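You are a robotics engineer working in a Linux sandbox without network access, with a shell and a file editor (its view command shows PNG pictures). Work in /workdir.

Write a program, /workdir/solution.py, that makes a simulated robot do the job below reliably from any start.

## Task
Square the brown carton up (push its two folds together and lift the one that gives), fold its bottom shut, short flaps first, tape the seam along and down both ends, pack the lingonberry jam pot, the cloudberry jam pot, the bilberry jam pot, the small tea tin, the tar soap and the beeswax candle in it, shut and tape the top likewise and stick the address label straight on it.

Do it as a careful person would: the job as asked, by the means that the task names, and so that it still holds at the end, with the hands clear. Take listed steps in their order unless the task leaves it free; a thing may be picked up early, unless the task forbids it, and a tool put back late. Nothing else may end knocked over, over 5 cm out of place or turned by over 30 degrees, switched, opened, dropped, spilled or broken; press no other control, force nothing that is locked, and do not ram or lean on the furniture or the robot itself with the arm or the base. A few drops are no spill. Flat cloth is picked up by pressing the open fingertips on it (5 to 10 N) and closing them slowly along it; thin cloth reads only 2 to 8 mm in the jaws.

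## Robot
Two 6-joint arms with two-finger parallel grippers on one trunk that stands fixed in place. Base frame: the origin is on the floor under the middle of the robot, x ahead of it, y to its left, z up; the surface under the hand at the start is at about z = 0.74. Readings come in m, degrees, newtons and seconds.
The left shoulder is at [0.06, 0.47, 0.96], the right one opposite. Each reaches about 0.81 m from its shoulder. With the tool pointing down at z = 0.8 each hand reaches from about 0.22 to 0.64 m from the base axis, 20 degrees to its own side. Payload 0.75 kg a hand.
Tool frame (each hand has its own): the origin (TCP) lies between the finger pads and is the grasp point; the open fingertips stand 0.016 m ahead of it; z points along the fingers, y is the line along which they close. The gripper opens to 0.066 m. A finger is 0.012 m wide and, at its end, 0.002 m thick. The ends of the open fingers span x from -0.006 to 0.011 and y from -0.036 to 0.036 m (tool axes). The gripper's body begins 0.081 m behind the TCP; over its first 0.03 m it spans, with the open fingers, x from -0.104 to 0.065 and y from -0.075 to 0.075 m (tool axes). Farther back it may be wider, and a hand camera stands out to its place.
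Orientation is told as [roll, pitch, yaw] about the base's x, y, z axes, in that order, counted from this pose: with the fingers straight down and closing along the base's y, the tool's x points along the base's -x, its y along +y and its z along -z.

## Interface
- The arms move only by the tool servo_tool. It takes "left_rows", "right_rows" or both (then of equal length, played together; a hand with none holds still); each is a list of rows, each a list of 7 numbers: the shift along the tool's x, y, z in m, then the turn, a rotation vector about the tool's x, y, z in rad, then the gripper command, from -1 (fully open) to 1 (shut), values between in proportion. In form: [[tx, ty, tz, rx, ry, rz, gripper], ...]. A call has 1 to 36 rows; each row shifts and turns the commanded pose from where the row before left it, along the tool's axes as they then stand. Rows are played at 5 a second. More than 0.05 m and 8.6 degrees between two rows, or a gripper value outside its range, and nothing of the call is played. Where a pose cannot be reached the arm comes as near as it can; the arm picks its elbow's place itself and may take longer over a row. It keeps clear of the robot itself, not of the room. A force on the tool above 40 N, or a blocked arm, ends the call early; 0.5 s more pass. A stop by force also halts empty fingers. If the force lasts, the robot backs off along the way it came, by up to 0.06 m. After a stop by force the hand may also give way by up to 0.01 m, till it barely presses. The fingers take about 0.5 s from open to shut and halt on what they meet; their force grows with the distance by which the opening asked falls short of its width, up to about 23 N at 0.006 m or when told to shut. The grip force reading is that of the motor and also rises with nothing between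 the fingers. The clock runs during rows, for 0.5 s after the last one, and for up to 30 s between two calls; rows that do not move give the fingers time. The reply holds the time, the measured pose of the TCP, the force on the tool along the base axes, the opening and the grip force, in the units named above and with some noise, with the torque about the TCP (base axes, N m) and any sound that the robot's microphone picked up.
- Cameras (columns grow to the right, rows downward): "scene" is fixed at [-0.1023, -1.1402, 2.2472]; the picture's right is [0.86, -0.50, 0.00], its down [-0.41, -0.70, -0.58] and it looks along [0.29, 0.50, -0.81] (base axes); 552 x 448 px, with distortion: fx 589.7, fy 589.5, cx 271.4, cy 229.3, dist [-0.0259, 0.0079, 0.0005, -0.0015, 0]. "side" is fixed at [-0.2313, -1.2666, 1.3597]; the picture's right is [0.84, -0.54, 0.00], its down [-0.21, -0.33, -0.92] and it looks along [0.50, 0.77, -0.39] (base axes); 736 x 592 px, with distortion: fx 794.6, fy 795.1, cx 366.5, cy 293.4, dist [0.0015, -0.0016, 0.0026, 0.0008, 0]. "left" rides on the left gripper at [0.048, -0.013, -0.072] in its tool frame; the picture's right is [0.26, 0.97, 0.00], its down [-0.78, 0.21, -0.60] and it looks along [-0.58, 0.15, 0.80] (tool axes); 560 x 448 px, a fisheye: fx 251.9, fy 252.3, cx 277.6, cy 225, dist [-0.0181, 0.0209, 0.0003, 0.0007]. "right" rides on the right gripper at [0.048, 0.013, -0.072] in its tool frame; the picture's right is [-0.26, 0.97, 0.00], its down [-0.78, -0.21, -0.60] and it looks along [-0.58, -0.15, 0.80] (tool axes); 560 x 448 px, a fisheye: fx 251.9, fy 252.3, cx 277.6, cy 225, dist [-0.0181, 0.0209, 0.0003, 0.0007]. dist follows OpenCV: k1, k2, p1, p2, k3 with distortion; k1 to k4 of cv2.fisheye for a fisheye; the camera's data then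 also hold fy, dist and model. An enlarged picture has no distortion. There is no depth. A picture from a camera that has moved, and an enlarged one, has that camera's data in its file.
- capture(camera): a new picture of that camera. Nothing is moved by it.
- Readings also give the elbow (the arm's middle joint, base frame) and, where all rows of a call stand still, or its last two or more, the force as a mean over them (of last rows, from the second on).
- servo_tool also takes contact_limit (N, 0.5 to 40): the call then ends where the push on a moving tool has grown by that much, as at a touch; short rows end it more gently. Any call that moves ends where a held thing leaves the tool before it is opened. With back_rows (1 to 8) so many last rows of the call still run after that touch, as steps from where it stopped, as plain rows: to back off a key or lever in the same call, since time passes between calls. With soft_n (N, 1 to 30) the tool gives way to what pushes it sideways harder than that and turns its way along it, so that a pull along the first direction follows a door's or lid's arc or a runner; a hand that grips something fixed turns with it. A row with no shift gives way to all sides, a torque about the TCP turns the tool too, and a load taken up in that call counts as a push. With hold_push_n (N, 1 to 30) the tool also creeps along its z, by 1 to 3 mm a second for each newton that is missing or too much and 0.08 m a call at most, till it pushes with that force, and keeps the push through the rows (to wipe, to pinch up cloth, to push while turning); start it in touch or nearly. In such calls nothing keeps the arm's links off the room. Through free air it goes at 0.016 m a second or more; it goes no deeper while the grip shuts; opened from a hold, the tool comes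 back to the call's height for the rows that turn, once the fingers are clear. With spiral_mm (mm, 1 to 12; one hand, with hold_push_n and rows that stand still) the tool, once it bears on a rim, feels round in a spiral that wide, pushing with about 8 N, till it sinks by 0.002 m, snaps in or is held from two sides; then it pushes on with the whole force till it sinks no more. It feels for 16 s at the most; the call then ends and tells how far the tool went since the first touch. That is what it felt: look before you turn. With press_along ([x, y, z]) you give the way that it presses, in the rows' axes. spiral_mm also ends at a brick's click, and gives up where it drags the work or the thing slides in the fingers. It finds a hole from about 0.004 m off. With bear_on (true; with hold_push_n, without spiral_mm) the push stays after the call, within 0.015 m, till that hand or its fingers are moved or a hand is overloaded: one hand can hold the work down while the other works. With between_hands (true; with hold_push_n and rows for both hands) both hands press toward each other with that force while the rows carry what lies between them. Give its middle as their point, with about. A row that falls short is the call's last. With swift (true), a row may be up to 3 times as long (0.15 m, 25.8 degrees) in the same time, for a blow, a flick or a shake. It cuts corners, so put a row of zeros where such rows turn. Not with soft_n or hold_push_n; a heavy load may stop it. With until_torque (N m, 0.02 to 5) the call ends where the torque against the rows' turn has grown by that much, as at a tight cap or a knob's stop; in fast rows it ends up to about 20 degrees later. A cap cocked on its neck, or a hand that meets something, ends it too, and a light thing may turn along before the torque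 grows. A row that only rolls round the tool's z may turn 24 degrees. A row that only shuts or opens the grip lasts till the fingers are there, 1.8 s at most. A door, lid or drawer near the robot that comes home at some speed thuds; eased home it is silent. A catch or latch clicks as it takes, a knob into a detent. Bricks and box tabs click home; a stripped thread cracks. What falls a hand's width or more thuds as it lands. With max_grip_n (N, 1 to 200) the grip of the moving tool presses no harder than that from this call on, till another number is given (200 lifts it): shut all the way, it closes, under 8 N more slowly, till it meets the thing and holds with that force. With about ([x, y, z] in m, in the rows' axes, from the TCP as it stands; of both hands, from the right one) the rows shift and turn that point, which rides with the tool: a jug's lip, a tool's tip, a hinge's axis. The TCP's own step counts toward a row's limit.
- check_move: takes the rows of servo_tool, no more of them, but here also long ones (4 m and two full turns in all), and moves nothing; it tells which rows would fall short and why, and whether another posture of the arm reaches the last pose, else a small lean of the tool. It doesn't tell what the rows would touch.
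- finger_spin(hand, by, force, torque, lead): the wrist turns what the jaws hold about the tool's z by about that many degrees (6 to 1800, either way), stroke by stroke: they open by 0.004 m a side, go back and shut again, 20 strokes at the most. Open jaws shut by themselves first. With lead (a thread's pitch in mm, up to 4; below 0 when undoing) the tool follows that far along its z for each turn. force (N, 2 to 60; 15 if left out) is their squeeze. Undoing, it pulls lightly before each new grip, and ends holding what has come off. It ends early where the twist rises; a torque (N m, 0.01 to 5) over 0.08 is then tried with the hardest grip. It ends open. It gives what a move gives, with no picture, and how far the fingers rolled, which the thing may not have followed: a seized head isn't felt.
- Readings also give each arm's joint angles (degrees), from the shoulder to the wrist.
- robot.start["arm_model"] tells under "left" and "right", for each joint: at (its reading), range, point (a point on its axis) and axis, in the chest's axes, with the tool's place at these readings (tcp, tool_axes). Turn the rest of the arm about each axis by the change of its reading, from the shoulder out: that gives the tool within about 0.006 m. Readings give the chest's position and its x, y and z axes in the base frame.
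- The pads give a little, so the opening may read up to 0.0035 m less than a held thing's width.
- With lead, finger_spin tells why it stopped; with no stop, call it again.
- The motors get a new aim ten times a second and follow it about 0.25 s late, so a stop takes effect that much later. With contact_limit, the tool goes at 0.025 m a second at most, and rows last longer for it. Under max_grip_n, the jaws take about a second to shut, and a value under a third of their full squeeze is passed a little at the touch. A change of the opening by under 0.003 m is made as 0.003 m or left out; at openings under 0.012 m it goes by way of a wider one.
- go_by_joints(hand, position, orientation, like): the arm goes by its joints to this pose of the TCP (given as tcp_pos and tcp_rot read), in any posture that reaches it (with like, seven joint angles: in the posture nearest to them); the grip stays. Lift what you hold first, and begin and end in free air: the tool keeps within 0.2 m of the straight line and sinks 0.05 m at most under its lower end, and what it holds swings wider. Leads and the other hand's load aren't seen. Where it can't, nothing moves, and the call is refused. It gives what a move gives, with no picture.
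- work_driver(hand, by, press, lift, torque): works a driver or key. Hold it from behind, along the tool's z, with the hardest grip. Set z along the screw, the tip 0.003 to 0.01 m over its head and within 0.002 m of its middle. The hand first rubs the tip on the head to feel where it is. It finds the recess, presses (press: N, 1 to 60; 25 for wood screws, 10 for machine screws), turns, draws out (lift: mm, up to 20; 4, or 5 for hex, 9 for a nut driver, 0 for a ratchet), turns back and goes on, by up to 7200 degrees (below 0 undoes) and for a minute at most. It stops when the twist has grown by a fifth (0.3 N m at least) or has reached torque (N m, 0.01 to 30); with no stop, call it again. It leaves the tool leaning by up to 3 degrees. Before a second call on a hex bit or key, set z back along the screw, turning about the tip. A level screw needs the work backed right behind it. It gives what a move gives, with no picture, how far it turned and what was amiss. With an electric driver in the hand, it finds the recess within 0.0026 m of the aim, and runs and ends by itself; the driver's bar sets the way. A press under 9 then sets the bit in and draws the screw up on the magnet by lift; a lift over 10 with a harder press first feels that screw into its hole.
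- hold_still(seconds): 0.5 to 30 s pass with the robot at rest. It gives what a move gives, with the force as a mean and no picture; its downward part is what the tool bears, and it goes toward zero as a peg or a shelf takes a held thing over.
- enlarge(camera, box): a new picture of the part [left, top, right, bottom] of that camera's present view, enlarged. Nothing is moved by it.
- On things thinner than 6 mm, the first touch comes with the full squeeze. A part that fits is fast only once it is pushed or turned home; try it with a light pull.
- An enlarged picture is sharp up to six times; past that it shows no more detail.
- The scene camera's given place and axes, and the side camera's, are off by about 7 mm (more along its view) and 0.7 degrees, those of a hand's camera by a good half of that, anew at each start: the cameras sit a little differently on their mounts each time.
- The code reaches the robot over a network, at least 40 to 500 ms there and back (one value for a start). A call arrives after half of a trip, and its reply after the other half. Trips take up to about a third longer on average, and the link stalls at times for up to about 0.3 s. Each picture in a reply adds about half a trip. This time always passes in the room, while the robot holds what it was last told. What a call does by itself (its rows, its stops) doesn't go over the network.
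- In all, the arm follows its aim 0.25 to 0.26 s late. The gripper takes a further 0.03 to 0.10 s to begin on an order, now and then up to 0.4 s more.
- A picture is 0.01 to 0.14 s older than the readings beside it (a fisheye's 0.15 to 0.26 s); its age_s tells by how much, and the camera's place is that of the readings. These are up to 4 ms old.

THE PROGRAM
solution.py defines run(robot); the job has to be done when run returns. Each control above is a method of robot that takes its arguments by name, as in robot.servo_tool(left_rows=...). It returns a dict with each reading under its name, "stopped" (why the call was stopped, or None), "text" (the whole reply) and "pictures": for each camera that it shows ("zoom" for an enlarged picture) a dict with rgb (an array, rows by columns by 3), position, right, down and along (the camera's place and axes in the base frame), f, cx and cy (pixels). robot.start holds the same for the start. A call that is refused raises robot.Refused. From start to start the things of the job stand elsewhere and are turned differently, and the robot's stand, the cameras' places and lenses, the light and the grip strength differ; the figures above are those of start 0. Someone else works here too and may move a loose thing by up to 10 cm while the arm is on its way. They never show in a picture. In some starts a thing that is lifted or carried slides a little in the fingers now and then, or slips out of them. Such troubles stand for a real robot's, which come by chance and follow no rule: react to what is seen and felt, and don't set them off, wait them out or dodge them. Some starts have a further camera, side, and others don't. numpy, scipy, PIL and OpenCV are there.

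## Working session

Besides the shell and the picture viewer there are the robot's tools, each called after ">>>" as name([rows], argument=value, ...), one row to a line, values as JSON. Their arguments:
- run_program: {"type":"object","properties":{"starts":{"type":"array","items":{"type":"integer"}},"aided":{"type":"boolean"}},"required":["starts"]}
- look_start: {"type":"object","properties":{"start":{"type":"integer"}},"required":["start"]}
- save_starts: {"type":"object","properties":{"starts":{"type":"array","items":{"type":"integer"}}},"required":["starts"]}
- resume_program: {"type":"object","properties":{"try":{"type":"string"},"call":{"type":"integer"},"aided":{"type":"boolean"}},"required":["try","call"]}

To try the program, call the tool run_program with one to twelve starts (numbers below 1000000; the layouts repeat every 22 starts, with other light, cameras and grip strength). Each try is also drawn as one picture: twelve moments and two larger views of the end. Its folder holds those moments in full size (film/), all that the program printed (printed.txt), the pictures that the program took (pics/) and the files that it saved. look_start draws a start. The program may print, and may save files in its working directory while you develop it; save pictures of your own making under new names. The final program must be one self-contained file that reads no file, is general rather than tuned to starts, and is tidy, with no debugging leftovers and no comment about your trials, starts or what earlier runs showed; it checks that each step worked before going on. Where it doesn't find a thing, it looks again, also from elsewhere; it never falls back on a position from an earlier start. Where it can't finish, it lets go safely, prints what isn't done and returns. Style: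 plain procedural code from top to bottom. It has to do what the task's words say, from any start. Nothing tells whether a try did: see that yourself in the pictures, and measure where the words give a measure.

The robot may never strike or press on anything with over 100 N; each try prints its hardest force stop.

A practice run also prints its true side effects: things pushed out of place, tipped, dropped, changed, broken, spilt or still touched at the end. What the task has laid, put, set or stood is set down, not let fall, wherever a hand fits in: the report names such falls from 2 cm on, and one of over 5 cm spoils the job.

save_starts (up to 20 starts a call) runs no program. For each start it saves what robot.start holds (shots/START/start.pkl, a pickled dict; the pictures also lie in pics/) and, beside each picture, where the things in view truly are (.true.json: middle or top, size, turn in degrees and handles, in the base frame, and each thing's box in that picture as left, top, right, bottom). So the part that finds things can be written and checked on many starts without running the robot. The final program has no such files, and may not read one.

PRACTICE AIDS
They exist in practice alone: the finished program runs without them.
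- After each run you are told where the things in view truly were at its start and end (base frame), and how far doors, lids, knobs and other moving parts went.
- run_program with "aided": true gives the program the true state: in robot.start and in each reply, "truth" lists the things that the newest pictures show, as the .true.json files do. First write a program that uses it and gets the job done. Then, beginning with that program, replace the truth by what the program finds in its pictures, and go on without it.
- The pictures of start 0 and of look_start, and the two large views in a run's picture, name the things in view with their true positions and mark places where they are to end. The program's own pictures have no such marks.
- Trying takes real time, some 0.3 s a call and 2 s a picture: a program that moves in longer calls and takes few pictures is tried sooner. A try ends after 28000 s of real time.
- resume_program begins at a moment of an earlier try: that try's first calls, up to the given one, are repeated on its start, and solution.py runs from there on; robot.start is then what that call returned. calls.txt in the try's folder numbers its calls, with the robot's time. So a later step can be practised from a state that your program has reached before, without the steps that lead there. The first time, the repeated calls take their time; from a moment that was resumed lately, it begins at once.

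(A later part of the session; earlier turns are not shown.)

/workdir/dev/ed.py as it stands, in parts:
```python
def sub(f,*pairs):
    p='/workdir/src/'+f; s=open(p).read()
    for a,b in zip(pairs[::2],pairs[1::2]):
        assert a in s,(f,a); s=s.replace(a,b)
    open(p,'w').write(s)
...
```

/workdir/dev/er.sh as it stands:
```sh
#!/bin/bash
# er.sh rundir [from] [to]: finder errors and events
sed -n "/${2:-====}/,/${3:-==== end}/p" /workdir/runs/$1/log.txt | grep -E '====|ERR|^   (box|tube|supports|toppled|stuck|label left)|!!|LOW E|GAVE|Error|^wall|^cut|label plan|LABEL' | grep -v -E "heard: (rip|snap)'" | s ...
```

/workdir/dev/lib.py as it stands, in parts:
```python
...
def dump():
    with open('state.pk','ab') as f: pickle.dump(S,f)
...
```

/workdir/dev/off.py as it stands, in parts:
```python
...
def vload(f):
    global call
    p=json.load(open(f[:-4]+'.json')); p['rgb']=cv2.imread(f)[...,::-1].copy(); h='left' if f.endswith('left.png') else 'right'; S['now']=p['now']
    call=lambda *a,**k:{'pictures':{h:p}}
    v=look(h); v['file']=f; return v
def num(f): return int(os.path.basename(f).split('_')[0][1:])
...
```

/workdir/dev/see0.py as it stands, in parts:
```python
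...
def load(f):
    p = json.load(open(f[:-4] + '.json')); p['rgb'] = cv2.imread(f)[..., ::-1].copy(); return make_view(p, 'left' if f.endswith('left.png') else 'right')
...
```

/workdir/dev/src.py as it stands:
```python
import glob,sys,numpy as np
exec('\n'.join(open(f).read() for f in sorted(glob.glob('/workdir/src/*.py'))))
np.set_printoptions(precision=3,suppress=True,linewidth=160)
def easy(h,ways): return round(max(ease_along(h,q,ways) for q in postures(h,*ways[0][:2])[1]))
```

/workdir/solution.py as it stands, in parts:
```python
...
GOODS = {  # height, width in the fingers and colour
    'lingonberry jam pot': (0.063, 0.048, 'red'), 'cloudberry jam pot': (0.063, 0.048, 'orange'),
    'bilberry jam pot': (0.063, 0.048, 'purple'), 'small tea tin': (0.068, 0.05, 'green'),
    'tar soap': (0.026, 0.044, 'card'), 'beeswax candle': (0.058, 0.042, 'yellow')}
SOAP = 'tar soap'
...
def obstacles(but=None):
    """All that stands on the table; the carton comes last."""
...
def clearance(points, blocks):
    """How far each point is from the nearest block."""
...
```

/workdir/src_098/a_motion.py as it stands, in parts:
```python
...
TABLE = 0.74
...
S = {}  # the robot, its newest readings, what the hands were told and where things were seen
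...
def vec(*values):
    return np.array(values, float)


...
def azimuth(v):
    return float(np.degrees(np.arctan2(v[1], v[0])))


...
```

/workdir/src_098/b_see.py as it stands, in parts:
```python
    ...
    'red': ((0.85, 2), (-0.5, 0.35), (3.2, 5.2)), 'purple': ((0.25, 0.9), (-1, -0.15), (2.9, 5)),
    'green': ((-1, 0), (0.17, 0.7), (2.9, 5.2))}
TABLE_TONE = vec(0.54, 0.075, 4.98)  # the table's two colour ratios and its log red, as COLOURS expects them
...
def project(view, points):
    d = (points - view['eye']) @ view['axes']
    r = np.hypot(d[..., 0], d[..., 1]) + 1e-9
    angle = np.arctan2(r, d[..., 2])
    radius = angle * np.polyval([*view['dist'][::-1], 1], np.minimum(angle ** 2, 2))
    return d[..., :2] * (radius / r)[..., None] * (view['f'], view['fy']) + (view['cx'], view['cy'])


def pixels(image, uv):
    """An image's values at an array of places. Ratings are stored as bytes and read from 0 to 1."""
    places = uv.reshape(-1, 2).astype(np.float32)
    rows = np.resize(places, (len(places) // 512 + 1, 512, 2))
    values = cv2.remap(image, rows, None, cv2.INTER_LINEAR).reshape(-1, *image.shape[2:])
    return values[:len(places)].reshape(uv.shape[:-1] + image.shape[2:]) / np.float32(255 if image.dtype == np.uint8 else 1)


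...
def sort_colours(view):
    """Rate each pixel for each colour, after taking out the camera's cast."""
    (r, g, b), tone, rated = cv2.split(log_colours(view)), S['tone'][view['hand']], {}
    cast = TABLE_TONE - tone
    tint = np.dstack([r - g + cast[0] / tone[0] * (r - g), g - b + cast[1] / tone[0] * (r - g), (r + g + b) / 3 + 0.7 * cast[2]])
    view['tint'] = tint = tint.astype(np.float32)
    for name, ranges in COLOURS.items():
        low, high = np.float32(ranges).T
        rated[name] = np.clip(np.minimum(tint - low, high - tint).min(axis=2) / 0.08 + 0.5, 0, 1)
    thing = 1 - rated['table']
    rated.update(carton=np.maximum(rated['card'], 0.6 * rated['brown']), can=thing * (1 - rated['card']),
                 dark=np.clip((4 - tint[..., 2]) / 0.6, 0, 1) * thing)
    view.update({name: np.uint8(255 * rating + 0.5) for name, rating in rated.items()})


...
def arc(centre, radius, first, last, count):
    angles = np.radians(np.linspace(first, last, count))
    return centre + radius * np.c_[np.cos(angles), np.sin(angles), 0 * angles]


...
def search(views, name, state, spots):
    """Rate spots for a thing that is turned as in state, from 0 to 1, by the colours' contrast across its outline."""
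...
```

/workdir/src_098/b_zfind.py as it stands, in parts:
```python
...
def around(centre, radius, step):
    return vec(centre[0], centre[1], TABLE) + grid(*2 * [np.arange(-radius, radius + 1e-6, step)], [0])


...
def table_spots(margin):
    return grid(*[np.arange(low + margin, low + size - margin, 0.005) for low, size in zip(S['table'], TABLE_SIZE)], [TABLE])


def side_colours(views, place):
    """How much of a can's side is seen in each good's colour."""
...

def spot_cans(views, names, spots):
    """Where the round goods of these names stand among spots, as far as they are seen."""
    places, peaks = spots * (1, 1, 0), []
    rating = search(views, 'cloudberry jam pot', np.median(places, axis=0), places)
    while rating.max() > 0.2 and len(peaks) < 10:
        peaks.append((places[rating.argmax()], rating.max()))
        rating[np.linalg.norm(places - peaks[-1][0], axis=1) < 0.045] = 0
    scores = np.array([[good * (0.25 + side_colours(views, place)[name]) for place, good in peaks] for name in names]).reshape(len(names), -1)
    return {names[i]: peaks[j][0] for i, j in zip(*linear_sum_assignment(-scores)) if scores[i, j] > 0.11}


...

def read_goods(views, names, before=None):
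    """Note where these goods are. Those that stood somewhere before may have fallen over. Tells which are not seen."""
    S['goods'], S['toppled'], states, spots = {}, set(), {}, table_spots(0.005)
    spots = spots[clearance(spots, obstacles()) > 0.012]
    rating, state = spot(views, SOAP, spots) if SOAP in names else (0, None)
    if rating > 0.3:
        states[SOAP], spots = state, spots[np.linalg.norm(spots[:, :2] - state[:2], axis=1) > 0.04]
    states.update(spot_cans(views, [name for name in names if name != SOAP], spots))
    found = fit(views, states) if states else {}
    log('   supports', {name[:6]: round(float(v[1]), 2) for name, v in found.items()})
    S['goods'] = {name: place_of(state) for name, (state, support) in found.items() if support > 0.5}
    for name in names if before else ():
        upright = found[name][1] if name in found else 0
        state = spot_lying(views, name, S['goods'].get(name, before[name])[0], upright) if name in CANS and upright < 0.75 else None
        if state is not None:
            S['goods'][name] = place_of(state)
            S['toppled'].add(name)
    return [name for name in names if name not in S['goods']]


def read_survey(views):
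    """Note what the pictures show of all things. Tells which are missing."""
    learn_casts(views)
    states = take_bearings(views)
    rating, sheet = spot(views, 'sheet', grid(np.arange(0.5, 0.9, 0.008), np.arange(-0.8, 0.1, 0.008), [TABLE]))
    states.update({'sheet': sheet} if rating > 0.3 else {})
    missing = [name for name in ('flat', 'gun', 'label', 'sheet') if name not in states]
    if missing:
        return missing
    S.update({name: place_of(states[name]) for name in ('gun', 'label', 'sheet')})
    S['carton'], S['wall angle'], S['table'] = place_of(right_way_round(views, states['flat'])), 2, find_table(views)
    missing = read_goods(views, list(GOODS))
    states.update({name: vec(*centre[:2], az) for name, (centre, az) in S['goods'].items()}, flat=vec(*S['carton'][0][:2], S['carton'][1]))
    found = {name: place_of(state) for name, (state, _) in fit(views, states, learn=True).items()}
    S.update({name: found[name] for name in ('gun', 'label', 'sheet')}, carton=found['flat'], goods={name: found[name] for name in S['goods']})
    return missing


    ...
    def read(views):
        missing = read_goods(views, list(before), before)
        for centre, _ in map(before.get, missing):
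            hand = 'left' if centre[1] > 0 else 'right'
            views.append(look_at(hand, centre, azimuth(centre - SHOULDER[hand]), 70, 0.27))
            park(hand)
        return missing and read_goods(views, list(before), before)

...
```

```bash
cd /workdir; d=runs/099_start80; python3 dev/mont.py v/a.png 3 0.9 $d/p091_clear_work_area_left.png $d/p093_clear_work_area_left.png $d/p083_clear_work_area_right.png $d/p102_clear_work_area_right.png $d/p104_clear_work_area_right.png $d/p108_clear_work_area_right.png; sed -n '136,330p' src/b_see.py
```

```text
        a, b, hinge = corners[k], corners[(k + 1) % 4], (0.048, 0.044)[k % 2] * w
        along = unit(b - a)
        faces.append(np.array([a - hinge, b - hinge, b + hinge, a + hinge]))
        for end, angle in ((1, math.radians(flaps[k])), (-1, math.radians(flaps[k + 4]))):
            out = FLAP * (math.cos(angle) * end * w + math.sin(angle) * np.cross(w, along))
            p, q = (a + 0.004 * along + end * hinge, b - 0.004 * along + end * hinge)[::end]
            faces.append(np.array([p, q, q + out, p + out]))
    return faces


def shape(name, state, eye):
    """A thing's faces, each with its colour."""
    c, az = vec(state[0], state[1], TABLE), state[2]
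    e, f = axes_of(az)
    if name == 'flat':
        return [('carton', cuboid_faces(c + along * e, az, length, width, height)[0])
                for along, length, width, height in ((-0.03, 0.075, 0.1235, 0.0075), (0.1506, 0.105, 0.1258, 0.0113))]
    if name == 'carton':
        return [('carton', face) for face in carton_faces(c + 0.003 * Z + SHORT * sloping(e, state[3]), e, Z, state[3], [0] * 8)]
    if name == 'box':
        flaps = [*state[4:8]] + [0 if S['crease'] == HIGH else 90] * 4
        return [('carton', face) for face in carton_faces(c + (S['crease'] - 0.048) * Z, e, f, state[3], flaps)]
    if name == 'gun':
        roll = c + 0.036 * e + 0.008 * f + 0.005 * Z
        reds = [arc(roll + 0.047 * Z, 0.036, 0, 342, 20), *cuboid_faces(c - 0.088 * e - 0.018 * f + 0.013 * Z, az, 0.063, 0.01, 0.027)]
        return [('orange', face) for face in can_faces(roll, 0.0555, 0.047, eye)] + [('red', face) for face in reds]
    if name in ('label', 'stuck'):
        return [('white', cuboid_faces(c, az, LABEL_END + 0.0018, 0.0395, LABEL_HEIGHT if name == 'label' else LOW)[0])]
    if name == 'sheet':
        return [('white', c + 0.003 * Z + np.outer((1, -1, -1, 1), 0.21 * f) + np.outer((0, 0, 1, 1), 0.297 * sloping(e, 60)))]
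    if name == SOAP:
        return [('card', face) for face in cuboid_faces(c, az, 0.033, 0.022, 0.026)]
    height, width, colour = GOODS[name.removeprefix('lying ')]
    colour = 'yellow' if colour == 'yellow' else 'can'
    if name in CANS:
        return [(colour, face) for face in can_faces(c + 0.002 * Z, width / 2, height - 0.0035, eye)]
    middle, T = c + width / 2 * Z, np.c_[Z, f, e if (eye - c) @ e > 0 else -e]
    return [(colour, middle + face @ T.T) for face in can_faces(-height / 2 * Z, width / 2, height, (eye - middle) @ T)]


def hidden(points, faces, eye):
    """Which points lie behind one of the four-cornered faces."""
    rays, behind = points - eye, np.zeros(len(points), bool)
    for corner, second, _, last in (face for face in faces if len(face) == 4):
        sides = np.array([second - corner, last - corner])
        normal, lengths = np.cross(*sides), np.linalg.norm(sides, axis=1)
        share = (corner - eye) @ normal / (rays @ normal + 1e-12)
        within = np.abs((eye + share[:, None] * rays - corner) @ sides.T / lengths - lengths / 2) < lengths / 2 + 0.002
        behind |= within.all(axis=1) & (share > 0) & ((1 - share) * np.linalg.norm(rays, axis=1) > 0.006)
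    return behind


def edge_points(view, name, state):
    """Points on a thing's edges that no face of its own hides, each with the way out of its face in the picture."""
    colours, faces = zip(*shape(name, state, view['eye']))
    corners, sizes = np.concatenate(faces), [len(face) for face in faces]
    following = np.concatenate([start + np.roll(np.arange(n), -1) for start, n in zip(np.cumsum([0] + sizes), sizes)])
    counts = np.ceil(np.linalg.norm(corners[following] - corners, axis=1) / 0.009 + 1e-6).astype(int)
    first = np.repeat(np.arange(len(corners)), counts)
    share = ((np.concatenate([np.arange(n) for n in counts]) + 0.5) / counts[first])[:, None]
    way, face = corners[following[first]] - corners[first], np.repeat(np.arange(len(faces)), sizes)[first]
    points = corners[first] + share * way
    uv = project(view, points)
    normal = (project(view, points + 0.01 * way) - uv)[:, ::-1] * (1, -1)
    covered, breadth = np.zeros(view['free'].shape, np.float32), np.zeros(len(faces))
    for k in range(len(faces)):
        outline = uv[face == k].astype(np.float32)
        breadth[k] = 2 * cv2.contourArea(outline, oriented=True) / (cv2.arcLength(outline, True) + 1e-9)
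        cv2.fillPoly(covered, [outline.round().astype(np.int32)], 1)
    normal *= np.sign(breadth)[face, None]
    normal /= np.linalg.norm(normal, axis=1)[:, None] + 1e-12
    edges = dict(first=first, second=following[first], share=share, point=points, uv=uv, normal=normal,
                 colour=np.array(colours)[face], breadth=np.abs(breadth)[face], rim=pixels(covered, uv + 3 * normal) < 0.5,
                 loose=(name in ('carton', 'box')) & (face % 3 > 0) & (first % 4 > 0))
    seen = ~hidden(points, faces, view['eye'])
    return {key: values[seen] for key, values in edges.items()}


def colour_at(view, colours, uv):
    values = np.zeros(uv.shape[:-1])
    for colour in set(colours):
        values[colours == colour] = pixels(view[colour], uv[colours == colour])
    return values


def pixel_gradient(view, points, normal):
    """How far points move along their normals in the picture as they are shifted along x, y and z."""
    return ((project(view, points + 1e-4 * np.eye(3)[:, None]) - project(view, points)) * normal).sum(axis=2).T * 1e4


def search(views, name, state, spots):
    """Rate spots for a thing that is turned as in state, from 0 to 1, by the colours' contrast across its outline."""
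    if len(spots) > 4000:
        return np.concatenate([search(views, name, state, part) for part in np.array_split(spots, 2)])
    total, count = np.zeros(len(spots)), np.zeros(len(spots))
    for view in views:
        place_camera(view, S['offsets'][view['hand']])
        edges = edge_points(view, name, state)
        rim = np.flatnonzero(edges['rim'])
        rim = rim[::len(rim) // 40 + 1]
        out = pixel_gradient(view, edges['point'][rim], edges['normal'][rim])
        out *= (0.011 if name in ('flat', 'carton', 'box', 'sheet') else 0.005) / np.linalg.norm(out, axis=1)[:, None]
        eye, centre, places = (p[..., 0] + 1j * p[..., 1] for p in (view['eye'], state, spots))
        swing = np.exp(1j * np.angle((eye - places) / (eye - centre)) * (name in CANS))
        probes = (edges['point'][rim] + np.array([-out, 1.4 * out]))[..., None, :]
        flat = (probes[..., 0] + 1j * probes[..., 1] - centre) * swing + places
        inside, outside = project(view, np.stack([flat.real, flat.imag, probes[..., 2] + 0 * flat.real], axis=-1))
        seen = pixels(view['free'], inside) * pixels(view['free'], outside) / max(len(rim), 1)
        total += (seen * (colour_at(view, edges['colour'][rim], inside) - colour_at(view, edges['colour'][rim], outside))).sum(axis=0)
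        count += seen.sum(axis=0)
    return total / np.maximum(count, 0.8 + 0.1 * count)


def best_state(views, name, spots, azimuths, rest=()):
    """The best rating among spots and azimuths, and its state. A second round takes the outline as it looks there."""
    for _ in range(2):
        ratings = np.array([search(views, name, vec(*np.median(spots, axis=0)[:2], az, *rest), spots) for az in azimuths])
        row, column = np.unravel_index(ratings.argmax(), ratings.shape)
        state, spots = vec(*spots[column, :2], azimuths[row], *rest), spots[column] + grid(*2 * [np.arange(-0.015, 0.016, 0.005)], [0])
    return ratings.max(), state


def match(view, name, state, width):
    """Pair a thing's edge points with the picture's edges within about width pixels."""
    edges = edge_points(view, name, state)
    seen = pixels(view['free'], edges['uv']) > 0.9
    edges = {key: values[seen] for key, values in edges.items()}
    steps = np.arange(-2.5 * width - 2.5, 2.5 * width + 2.6, 0.5)
    line = edges['uv'][:, None] + steps[:, None] * edges['normal'][:, None]
    tint, colour = pixels(view['tint'], line), colour_at(view, edges['colour'], line)
    change = np.linalg.norm((tint[:, 5:-3] - tint[:, 3:-5]) * (1.5, 1.5, 0.7), axis=2)
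    peak = change[:, 1:-1] * (change[:, 1:-1] >= change[:, 2:]) * (change[:, 1:-1] > change[:, :-2])
    pull = peak ** 2 / (peak ** 2 + 0.1 ** 2) * (0.25 + 0.75 * colour[:, :-10]) * (1 - 0.55 * edges['rim'][:, None] * colour[:, 10:])
    pull *= np.exp(-0.5 * (steps[5:-5] / width) ** 2) * pixels(view['free'], line[:, 5:-5])
    offset = pull @ steps[5:-5] / (pull.sum(axis=1) + 1e-9)
    return dict(edges, view=view, name=name, target=edges['uv'] + offset[:, None] * edges['normal'],
                weight=pull.sum(axis=1) / (pull.sum(axis=1) + 0.25))


def linearise(m, state):
    """How far a match's points miss their targets, and how that changes with the state and with the camera's pose."""
    view, points = m['view'], []
    for change in np.r_[np.zeros((1, len(state))), 1e-5 * np.eye(len(state))]:
        corners = np.concatenate([face for _, face in shape(m['name'], state + change, view['eye'])])
        points.append(corners[m['first']] * (1 - m['share']) + corners[m['second']] * m['share'])
    g = pixel_gradient(view, points[0], m['normal'])
    miss = ((m['target'] - project(view, points[0])) * m['normal']).sum(axis=1)
    return miss, ((np.array(points[1:]) - points[0]) * g).sum(axis=2).T * 1e5, -np.c_[g, np.cross(points[0] - view['eye'], g)]


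def fit(views, guesses, widths=(7, 5, 3.5, 2.5, 2, 1.5), paired=None, learn=False):
    """Fit things to pictures together with the errors of the cameras' poses; with learn, keep what that tells about the arms.

    Gives each thing's state and the share of its outline that the pictures bear out."""
    spreads = [vec(0.03, 0.03, 15, 5, 12, 12, 12, 12)[:len(state)] for state in guesses.values()]
    start = np.concatenate([*S['offsets'].values(), np.zeros(6 * len(views)), *guesses.values()])
    sureness = block_diag(np.linalg.inv(S['doubt']), np.diag(np.concatenate([PICTURE_SPREAD] * len(views) + spreads) ** -2))
    ends = np.cumsum([15, 15] + [6] * len(views) + [len(state) for state in guesses.values()])
    slots = dict(zip([*HANDS, *map(id, views), *guesses], np.split(np.arange(len(start)), ends)))
    x = start.copy()
    for width in [*([None] * 4 if paired else []), *widths]:
        for view in views:
            place_camera(view, x[slots[view['hand']]], x[slots[id(view)]])
        matches = [match(view, name, x[slots[name]], width) for view in views for name in guesses] if width else paired
        H, b = sureness.copy(), sureness @ (start - x)
        for m in matches:
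            miss, by_state, by_camera = linearise(m, x[slots[m['name']]])
            J = np.c_[by_state, by_camera, by_camera @ m['view']['effects']]
            used = np.r_[slots[m['name']], slots[id(m['view'])], slots[m['view']['hand']]]
            weight = m['weight'] / (9 + 0.2 * np.mean(miss ** 2) if len(miss) and not width else 9)
            H[np.ix_(used, used)] += J.T @ (J * weight[:, None])
            b[used] += J.T @ (weight * miss)
        x = x + np.linalg.solve(H, b)
    if learn:
        S['offsets'] = {hand: x[slots[hand]] for hand in HANDS}
        S['doubt'] = np.linalg.inv(H)[:30, :30] + 0.005 * first_doubt()
    rims = {name: np.concatenate([m['weight'][m['rim']] for m in matches if m['name'] == name]) for name in guesses}
    return {name: (x[slots[name]], rims[name].sum() / (0.75 * len(rims[name]) + 3)) for name in guesses}
```

View /workdir/v/a.png

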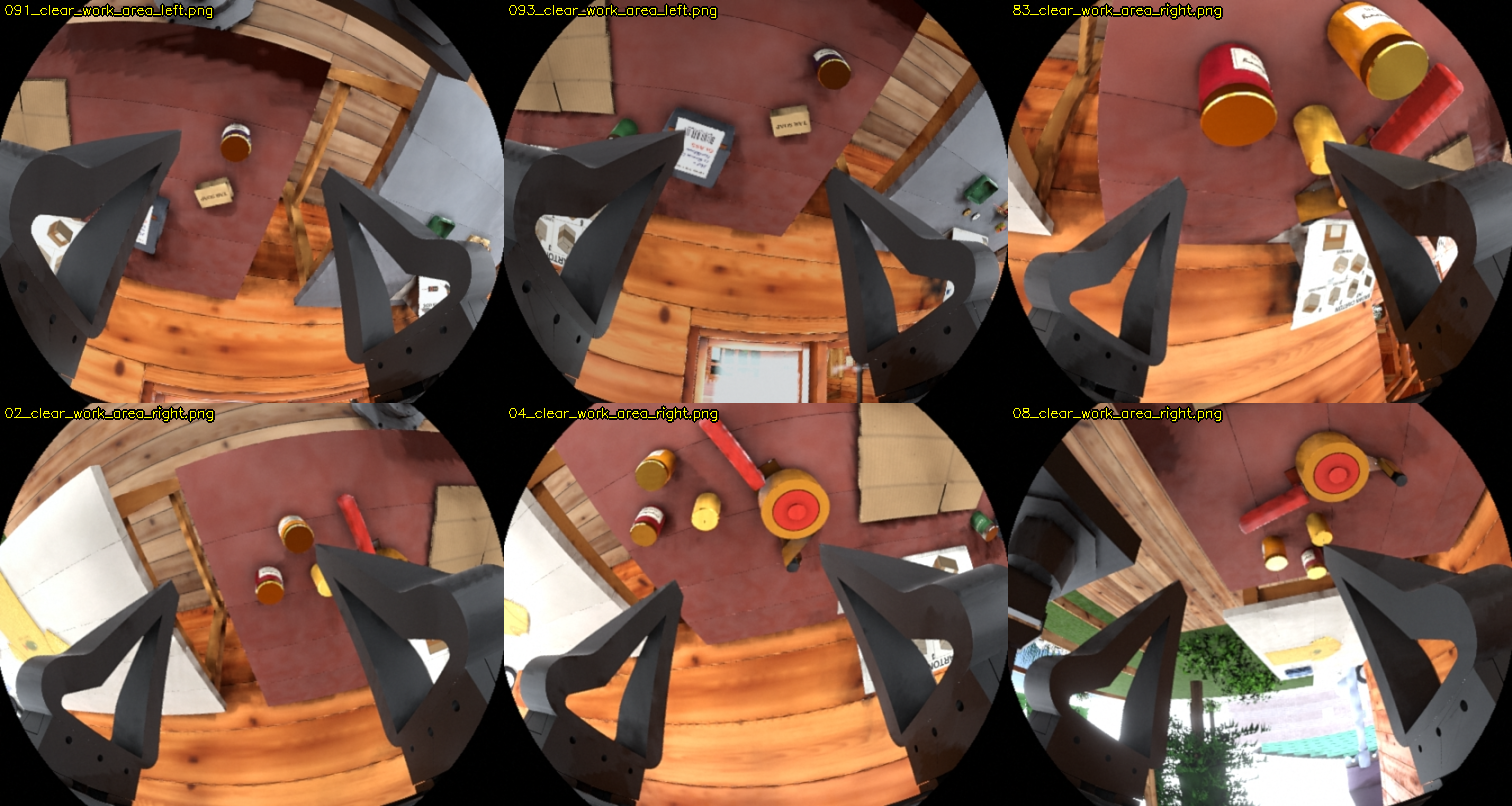

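```bash
cd /workdir; ls runs | awk -F_ '{print $1}' | uniq -c | tail -14 | tr '\n' ' '; nproc; python3 - <<'E'
import json,glob
p=json.load(open(sorted(glob.glob('/workdir/runs/099_start80/p102*.json'))[0])); print(p.keys(), p['S'].keys())
E
ls dev | tr '\n' ' '; sed -n '1,200p' dev/aid.py | grep -n "def \|DEV\[" | head -40
```

```text
      3 086       3 087       4 088       4 089       1 090       1 091       8 092      10 093      10 094      10 095       1 096       1 097      11 098      10 099 2
dict_keys(['position', 'right', 'down', 'along', 'f', 'cx', 'cy', 'fy', 'dist', 'model', 'age_s', 'S', 'truth', 'now']) dict_keys(['offsets', 'flaps', 'carton', 'goods', 'gun', 'label', 'wall angle', 'toppled', 'doubt'])
ALL SV_087_start1.pk SV_089_start11.pk SV_089_start14.pk SV_089_start5.pk SV_089_start9.pk SV_092_start0.pk SV_092_start15.pk SV_092_start18.pk SV_092_start2.pk SV_092_start20.pk SV_092_start3.pk SV_092_start5.pk SV_092_start7.pk SV_093_start26.pk SV_093_start28.pk SV_093_start30.pk SV_093_start32.pk SV_093_start34.pk SV_093_start35.pk SV_094_start38.pk SV_094_start39.pk SV_094_start41.pk SV_094_start43.pk S_084_start11.pk S_084_start13.pk S_084_start14.pk S_084_start9.pk S_085_start1.pk S_085_start14.pk S_085_start20.pk S_085_start8.pk aid.py boxcases.py build.py c3.pk cal.py cal2.py cal3.py cal4.py carve.py cases.py col.py coll.py dims.py dims2.py dry.py dry_old.py dryall.sh dryx.py e.py e_close.py e_flip.py e_hold.py e_overfold.py e_short.py e_stand.py e_tip2.py ed.py er.sh exp.py exp_calib.py final_098.py fl.sh flaps.py geo.py gunfit.py guns.json last.sh lg.sh lib.py mk.py mont.py off.py ov.py pop.py sb.py scan.py scene_0.pk scene_1.pk scene_10.pk scene_11.pk scene_12.pk scene_13.pk scene_14.pk scene_15.pk scene_16.pk scene_17.pk scene_18.pk scene_19.pk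 scene_2.pk scene_20.pk scene_21.pk scene_3.pk scene_4.pk scene_5.pk scene_6.pk scene_7.pk scene_8.pk scene_9.pk see0.py src.py st.py sum.sh sv.py t1.py t10.py t11.py t2.py t3.py t4.py t5.py t6.py t7.py t8.py t9.py tab.py tab2.py tb.py theta.pk tp.sh tv.py x.py x_truth.py 5:def log(*a):
8:def call(name, **args):
9:    DEV['n'] += 1
12:        log(f"[{DEV['n']}] {name} REFUSED", e); raise
14:        DEV['last'] = {t['name'].replace('brown carton ', ''): dict(t, n=DEV['n']) for t in r['truth']}
15:        if r.get('pictures'): DEV['T'].update(DEV['last'])
17:        f = f"p{DEV['n']:03d}_{DEV.get('stage')}_{args.get('camera')}"
24:    if extra and name not in ('capture', 'enlarge'): log(f"[{DEV['n']}] !!", extra)
26:def show(h, tag=''):
28:    log(f"[{DEV['n']}] t{r['t']:.0f} {tag} {h[0]} p", p.round(3), 'e', ((p - a[0]) * 1000).round().astype(int), np.degrees(rotvec_of(R @ a[1].T)).round().astype(int), 'b', (S['bias'][h][:3] * 1000).round().astype(int),
30:def where():
33:def move(left=None, right=None, **k):
42:def travel(h, *ways):
47:def detour(*a):
51:def snap(P, size=0.4, cams=('side',)):
53:        if c not in DEV['cams']: c = 'scene'
54:        p = DEV['cams'][c]; d = np.asarray(P) - p['position']; z = d @ p['along']
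60:    log('  @%d' % DEV['n'], ' '.join(''.join(w[0] for w in k.split()[:2]).replace('bw', 'K').replace('lw', 'L').replace('rw', 'R') + '=%.0f' % t['now'] for k, t in sorted(T.items()) if 'now' in t), b.get('centre'), b.get('yaw'), b.get('tilt'))
61:def run(robot):
69:        DEV['cams'] = {k: {a: b for a, b in v.items() if a != 'rgb'} for k, v in robot.start['pictures'].items()}
70:        DEV['T'] = {t['name'].replace('brown carton ', ''): t for t in robot.start.get('truth') or []}
72:        DEV['stage'] = name.split('(')[0]; log('==== ', name, DEV['n'], 't%.0f' % S['now']['t'], time.strftime('%H:%M:%S'))
79:        pickle.dump((s, DEV), open(f"state_{DEV['n']}.pk", 'wb'))
83:    log('==== end', DEV['n'], 't%.0f' % S['now']['t'], time.strftime('%H:%M:%S'))
```

```bash
cd /workdir; cat > dev/fg.py <<'E'
# sets of look_round pictures after the survey, with the state before them
exec(open('/workdir/dev/off.py').read())
def sets(run):
    fs=sorted(glob.glob(f'/workdir/runs/{run}/p[0-9]*t.png'),key=num); out=[]
    for i in range(len(fs)-12):
        g=fs[i:i+13]
        if [f.endswith('left.png') for f in g]==[True]*5+[False]*8 and num(g[-1])-num(g[0])<45 and len({f.split('_',2)[2].rsplit('_',1)[0] for f in map(os.path.basename,g)} )==1: out.append(g)
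    return out
def load(run,g):
    k=max(k for k in (int(f.split('_')[-1][:-3]) for f in glob.glob(f'/workdir/runs/{run}/state_*.pk')) if k<=max(num(g[0]),29) or k==min(int(f.split('_')[-1][:-3]) for f in glob.glob(f'/workdir/runs/{run}/state_*.pk')))
    s,dev=pickle.load(open(f'/workdir/runs/{run}/state_{k}.pk','rb')); S.clear(); S.update(s)
    if 'survey' not in g[0]: S.update({a:pickle.loads(bytes.fromhex(b)) for a,b in json.load(open(g[0][:-4]+'.json'))['S'].items()})
    T={}
    for f in g:
        for t in json.load(open(f[:-4]+'.json'))['truth'] or []: T[t['name']]=t
    return [vload(f) for f in g],T
RUNS=sorted(os.path.basename(d) for p in ('092','093','094','095','099','1??') for d in glob.glob(f'/workdir/runs/{p}_start*'))
E
cat > dev/t12.py <<'E'
exec(open('/workdir/dev/fg.py').read())
def log(*a): pass
def job(run):
    out=[]
    for g in sets(run)[:3]:
        try: views,T=load(run,g)
        except Exception as e: continue
        S['goods']={}; S['toppled']=set(); spots=table_spots(0.005); spots=spots[clearance(spots,obstacles())>0.012]
        places=spots*(1,1,0); rating=search(views,'cloudberry jam pot',np.median(places,axis=0),places); n=0
        while rating.max()>0.2 and n<10:
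            p,r=places[rating.argmax()],rating.max(); rating[np.linalg.norm(places-p,axis=1)<0.045]=0; n+=1
            who=[k for k,t in T.items() if k in GOODS and np.linalg.norm(vec(*t['centre'][:2])-p[:2])<0.03]
            top=np.r_[arc(p+(TABLE+0.062)*Z,0.013,0,315,8),[p+(TABLE+0.062)*Z]]
            num_=den=dk=0
            for v in views:
                uv=project(v,top); fr=pixels(v['free'],uv); den+=fr.sum(); num_+=fr@np.maximum.reduce([pixels(v[c],uv) for c in ('table','red','purple')]); dk+=fr@pixels(v['dark'],uv)
            sc=side_colours(views,p); best=max(sc,key=sc.get)
            out.append((run,num(g[0]),who[0][:6] if who else None, T[who[0]].get('tilt',0) if who else 0,p[:2].round(2).tolist(),round(r,2),round(num_/(den+1e-9),2),round(dk/(den+1e-9),2),best[:6],round(sc[best],2),round(sc[who[0]],2) if who else 0))
    return out
from multiprocessing import Pool
with Pool(2) as P: R=sum(P.map(job,RUNS),[])
pickle.dump(R,open('/workdir/dev/peaks.pk','wb'))
E
time python3 dev/t12.py; python3 - <<'E'
import pickle,numpy as np
R=pickle.load(open('/workdir/dev/peaks.pk','rb')); print(len(R))
for w in sorted({r[2] for r in R},key=str):
    A=np.array([[r[5],r[6],r[7],r[9],r[10]] for r in R if r[2]==w and r[3]<30])
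    print(w,len(A),'rating',np.percentile(A[:,0],[0,5,50,100]),'tablelike',np.percentile(A[:,1],[0,50,95,100]),'dark',np.percentile(A[:,2],[0,50,100]),'own',np.percentile(A[:,4],[0,5,50]))
for r in R:
    if r[2] is None and r[5]*(0.25+r[9])>0.13: print(r)
E
```

```text
56
None 21 rating [0.21 0.21 0.26 0.49] tablelike [0.         0.37       0.70999998 0.80000001] dark [0.   0.19 1.  ] own [0. 0. 0.]
beeswa 7 rating [0.49  0.496 0.75  0.82 ] tablelike [0. 0. 0. 0.] dark [0. 0. 0.] own [0.5   0.506 0.6  ]
bilber 7 rating [0.53  0.593 0.78  0.94 ] tablelike [0. 0. 0. 0.] dark [0.   0.12 0.25] own [0.38 0.44 0.77]
cloudb 6 rating [0.6   0.615 0.775 0.82 ] tablelike [0. 0. 0. 0.] dark [0.05       0.075      0.15000001] own [0.45  0.455 0.515]
lingon 6 rating [0.42   0.4975 0.81   0.91  ] tablelike [0. 0. 0. 0.] dark [0.04       0.09       0.23999999] own [0.28   0.3375 0.59  ]
small  7 rating [0.52  0.574 0.77  0.89 ] tablelike [0.    0.01  0.037 0.04 ] dark [0.   0.02 0.07] own [0.28  0.445 0.88 ]
('095_start47', 70, None, 0, [0.28, 0.23], np.float64(0.37), np.float32(0.18), np.float32(1.0), 'lingon', np.float64(0.15), 0)
('095_start48', 85, None, 0, [0.23, 0.32], np.float64(0.33), np.float32(0.3), np.float32(0.47), 'lingon', np.float64(0.17), 0)
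('095_start48', 85, None, 0, [0.23, 0.37], np.float64(0.27), np.float32(0.12), np.float32(0.19), 'lingon', np.float64(0.24), 0)
('095_start60', 41, None, 0, [0.7, -0.67], np.float64(0.21), np.float32(0.64), np.float32(0.03), 'cloudb', np.float64(0.4), 0)
('099_start66', 59, None, 0, [0.63, -0.73], np.float64(0.29), np.float32(0.65), np.float32(0.02), 'cloudb', np.float64(0.32), 0)
('099_start80', 91, None, 0, [0.28, 0.31], np.float64(0.49), np.float32(0.71), np.float32(0.94), 'lingon', np.float64(0.69), 0)
('099_start80', 91, None, 0, [0.29, 0.36], np.float64(0.43), np.float32(0.43), np.float32(0.5), 'lingon', np.float64(0.72), 0)
real	0m15.151s
user	0m19.237s
sys	0m1.182s
```

```bash
cd /workdir; sed -i "s/len({f.split('_',2)\[2\].rsplit('_',1)\[0\] for f in map(os.path.basename,g)} )==1/len({f.split('_',1)[1].rsplit('_',1)[0] for f in map(os.path.basename,g)})==1/" dev/fg.py; cat > /tmp/t.py <<'E'
exec(open('/workdir/dev/fg.py').read())
np.set_printoptions(precision=2,suppress=True,linewidth=200)
for run,n,P in (('099_start80',91,(0.28,0.31)),('095_start47',70,(0.28,0.23)),('095_start48',85,(0.23,0.32))):
    g=[g for g in sets(run) if num(g[0])==n][0]; views,T=load(run,g)
    for v in views[:3]:
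        uv=project(v,around(P,0.04,0.005)); fr=pixels(v['free'],uv)>0.9
        if fr.sum()>20: print(run,np.percentile(pixels(v['tint'],uv)[fr],[5,50,95],axis=0).T.tolist().__repr__()[:0],np.percentile(pixels(v['tint'],uv)[fr],[5,50,95],axis=0).T.ravel())
    for name in ('lingonberry jam pot','bilberry jam pot'):
      if name in T:
        p=vec(*T[name]['centre'][:2],TABLE); A=[]
        for v in views:
            way=v['eye']-p; side=np.concatenate([arc(p+h*Z,0.021,azimuth(way)-60,azimuth(way)+60,7) for h in (0.008,0.015,0.022)]); uv=project(v,side); fr=(pixels(v['free'],uv)>0.9)&(pixels(v['white'],uv)<0.3)
            A+=list(pixels(v['tint'],uv)[fr])
        print('  ',name,np.percentile(A,[5,25,50,95],axis=0).T.ravel())
E
python3 /tmp/t.py
```

```text
099_start80  [0.21 0.88 1.07 0.1  0.26 0.39 3.31 3.6  5.34]
099_start80  [0.58 0.66 0.96 0.09 0.11 0.24 3.31 4.01 4.42]
099_start80  [0.37 0.73 1.06 0.09 0.26 0.58 3.25 3.62 5.06]
   lingonberry jam pot [0.15 0.21 0.33 1.14 0.01 0.07 0.1  0.7  3.65 3.89 4.61 5.16]
   bilberry jam pot [ 0.09  0.18  0.48  0.72 -0.43 -0.33 -0.17  0.    3.55  3.68  3.88  4.76]
095_start47  [-0.01  0.88  1.11 -0.04  0.28  0.41  3.14  3.4   4.96]
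095_start47  [0.35 0.83 1.1  0.09 0.32 0.55 3.09 3.52 4.97]
   lingonberry jam pot [ 0.19  0.5   1.13  1.57 -0.23 -0.13 -0.05  0.08  3.98  4.2   4.3   5.15]
   bilberry jam pot [ 0.23  0.58  0.62  0.69 -0.68 -0.63 -0.55  0.01  3.49  3.73  3.88  4.55]
095_start48  [0.19 0.78 0.88 0.19 0.24 0.33 3.47 3.59 5.01]
095_start48  [0.25 0.73 0.82 0.13 0.22 0.31 3.64 3.75 5.09]
   lingonberry jam pot [ 0.27  0.54  0.85  1.79 -0.42 -0.14  0.    0.95  3.46  3.9   4.16  5.02]
   bilberry jam pot [ 0.39  0.57  0.63  0.69 -0.69 -0.53 -0.41 -0.12  3.74  3.92  4.08  4.28]
```

```bash
cd /workdir; cat > /tmp/e.py <<'E'
exec(open('/workdir/dev/ed.py').read())
sub('b_see.py',"""    'green': ((-1, 0), (0.17, 0.7), (2.9, 5.2))}""","""    'green': ((-1, 0), (0.17, 0.7), (2.9, 5.2)), 'shaded table': ((0.66, 1.2), (0.15, 0.48), (2.5, 3.85))}""",
"""    thing = 1 - rated['table']
    rated.update(carton=np.maximum(rated['card'], 0.6 * rated['brown']), can=thing * (1 - rated['card']),
""","""    thing, lit = 1 - rated['table'], 1 - rated.pop('shaded table')
    rated.update(carton=np.maximum(rated['card'], 0.6 * rated['brown']), can=thing * lit * (1 - rated['card']), red=lit * rated['red'],
""")
sub('b_zfind.py','''def spot_cans(views, names, spots):
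    """Where the round goods of these names stand among spots, as far as they are seen."""
''','''def lid_share(views, place):
    """How much of a can's top is bright and unlike the table, as all lids are."""
    top, lid, seen = arc(place + (TABLE + 0.062) * Z, 0.012, 0, 315, 8), 0.5, 0.5
    for view in views:
        uv = project(view, top)
        lid += pixels(view['free'], uv) @ (1 - np.max([pixels(view[colour], uv) for colour in ('table', 'red', 'dark')], axis=0))
        seen += pixels(view['free'], uv).sum()
    return lid / seen


def spot_cans(views, names, spots, before):
    """Where the round goods of these names stand among spots, as far as they are seen. Most stand where they stood."""
''',
'''        peaks.append((places[rating.argmax()], rating.max()))
''','''        peaks.append((places[rating.argmax()], rating.max() * min(1, 1.3 * lid_share(views, places[rating.argmax()]))))
''',
'''    scores = np.array([[good * (0.25 + side_colours(views, place)[name]) for place, good in peaks] for name in names]).reshape(len(names), -1)
''','''    scores = np.zeros((len(names), len(peaks)))
    for j, (place, good) in enumerate(peaks):
        colours = side_colours(views, place)
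        stayed = [name for name, (centre, _) in before.items() if np.linalg.norm((centre - place)[:2]) < 0.015]
        scores[:, j] = [good * (0.25 + colours[name] + 0.2 * (name in stayed)) for name in names]
''',
"def read_goods(views, names, before=None):","def read_goods(views, names, before):",
"[name for name in names if name != SOAP], spots))","[name for name in names if name != SOAP], spots, before))",
"missing = read_goods(views, list(GOODS))","missing = read_goods(views, list(GOODS), {})",
"    for name in names if before else ():","    for name in before:")
E
python3 /tmp/e.py; cat > dev/t13.py <<'E'
exec(open('/workdir/dev/fg.py').read())
def log(*a): pass
def job(run):
    out=[]
    for g in sets(run)[:3]:
        views,T=load(run,g); before=dict(S['goods']) if 'survey' not in g[0] else {}
        if run=='099_start80' and num(g[0])>100: continue
        if not before: S.pop('box',None)
        miss=read_goods(views,list(before or GOODS),before)
        err={k[:4]:round(1000*np.linalg.norm(vec(*T[k]['centre'][:2])-p[0][:2])) for k,p in S['goods'].items() if k in T}
        bad={k:v for k,v in err.items() if v>6}
        out.append(f"{run} {num(g[0])} miss {miss} bad {bad} toppled {S['toppled'] or ''} {[k for k in GOODS if k in T and T[k].get('tilt',0)>30 ] or ''}" if miss or bad or S['toppled'] else '.')
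    return out
from multiprocessing import Pool
with Pool(2) as P: R=sum(P.map(job,RUNS),[])
print(len(R)); print('\n'.join(r for r in R if r!='.'))
E
time python3 dev/t13.py
```

```text
multiprocessing.pool.RemoteTraceback: 
"""
Traceback (most recent call last):
  File "/workdir/dev/t13.py", line 6, in job
    views,T=load(run,g); before=dict(S['goods']) if 'survey' not in g[0] else {}
            ~~~~^^^^^^^
  File "<string>", line 16, in load
  File "<string>", line 9, in vload
  File "<string>", line 428, in look
  File "<string>", line 384, in sort_colours
KeyError: 'tone'
"""

The above exception was the direct cause of the following exception:

Traceback (most recent call last):
  File "/workdir/dev/t13.py", line 15, in <module>
    with Pool(2) as P: R=sum(P.map(job,RUNS),[])
                             ~~~~~^^^^^^^^^^
KeyError: 'tone'

real	6m54.487s
user	11m0.007s
sys	0m7.509s
```

```bash
cd /workdir; sed -i "s/^with Pool(2) as P: R=sum(P.map(job,RUNS),\[\])/with Pool(2) as P: R=sum(P.map(job,[r for r in RUNS if r>'094'],1),[])/" dev/t13.py; (OMP_NUM_THREADS=1 python3 dev/t13.py > /tmp/t13.out 2>&1 &) ; bash dev/er.sh 099_start70 '==== *shut_top' | cut -c1-3000; bash dev/er.sh 099_start70 '==== *shut_flaps' '==== *tape' | cut -c1-1000
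```

```text
==== shut_top 589 t1152|s.86| box -8,+1,+0.0 f1/-0 n7/0 l-0/-1 r2/-1 at [.366 -.257] 0 cpu 3|s.91| box -4,+2,-.3 f1/-0 n5/0 l1/-1 r3/0 at [.372 -.111] -6 cpu 3|s.91| box -3,+1,-.0 f57/54 n5/0 l-2/-1 r5/0 at [.377 -.108] -6 cpu 3|s.92| box +0,+1,+0.1 f58/54 n61/56 l-1/-1 r5/0 at [.38 -.109] -6 cpu 3|s.87| box -1,-2,-.1 f83/78 n74/88 l24/25 r2/-1 at [.38 -.111] -6 cpu 3|[645] !! ['stopped in row 3 (left hand): the force on the tool passed its limit at 44 N (the readings are from after the stop)|s.83| box -1,-3,+0.3 f64/64 n74/88 l10/11 r3/-1 at [.386 -.114] -16 cpu 3|s.91| box +1,+0,-.6 f65/64 n80/88 l12/11 r1/-1 at [.388 -.111] -17 cpu 3|s.91| box -1,+0,-.4 f67/64 n79/88 l12/11 r1/-1 at [.375 -.108] -12 cpu 3|s.9| box -1,+0,-.5 f66/64 n81/88 l12/11 r1/-1 at [.375 -.109] -12 cpu 3|s.9| box -1,-0,-.4 f69/64 n80/88 l12/11 r1/-1 at [.375 -.11] -12 cpu 3|s.87| box -1,-1,-.5 f77/74 n77/88 l17/18 r3/-1 at [.375 -.111] -13 cpu 3|s.91| box -1,+1,-.9 f70/64 n80/88 l12/11 r1/-1 at [.375 -.109] -13 cpu 3|s.9| box -1,+1,-.5 f69/64 n80/88 l13/11 r1/-1 at [.375 -.109] -12 cpu 3|s.9| box -1,+0,-.4 f69/64 n79/88 l12/11 r1/-1 at [.375 -.109] -12 cpu 3|s.91| box -1,+1,-.4 f67/64 n79/88 l12/11 r1/-1 at [.375 -.109] -12 cpu 3|s.88| box -2,-1,-.5 f76/73 n76/88 l17/18 r2/-1 at [.373 -.111] -13 cpu 3|s.91| box -1,+0,-.8 f70/64 n79/88 l12/11 r1/-1 at [.375 -.11] -13 cpu 3|s.9| box -1,+0,-.3 f70/64 n79/88 l12/11 r1/-2 at [.375 -.11] -12 cpu 3|s.89| box -0,+1,-.1 f70/64 n81/88 l12/11 r1/-1 at [.375 -.111] -12 cpu 3|s.86| box -1,-1,-.2 f77/74 n76/88 l17/19 r3/-1 at [.374 -.113] -12 cpu 3|s.9| box -0,+1,-.4 f70/64 n79/88 l13/11 r1/-1 at [.375 -.111] -12 cpu 3|GAVE UP the flaps could not be shut
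== end 830 t1627|
==== shut_flaps 246 t475|s.85| box -2,+1,-.6 f57/55 n6/0 l-1/-0 r4/-0 at [.37 -.111] -5 cpu 3|s.86| box +1,+1,-.0 f58/54 n61/56 l-1/-0 r3/-0 at [.365 -.111] -4 cpu 3|s.79| box +1,+2,-.2 f92/88 n62/80 l36/30 r2/-1 at [.363 -.114] -4 cpu 3|s.83| box -0,+1,-.2 f95/88 n73/84 l45/42 r2/-1 at [.361 -.12] -6 cpu 3|s.82| box +0,-1,-.1 f91/90 n92/90 l89/90 r87/90 at [.362 -.123] -6
== tape_seam 295 t589|
```

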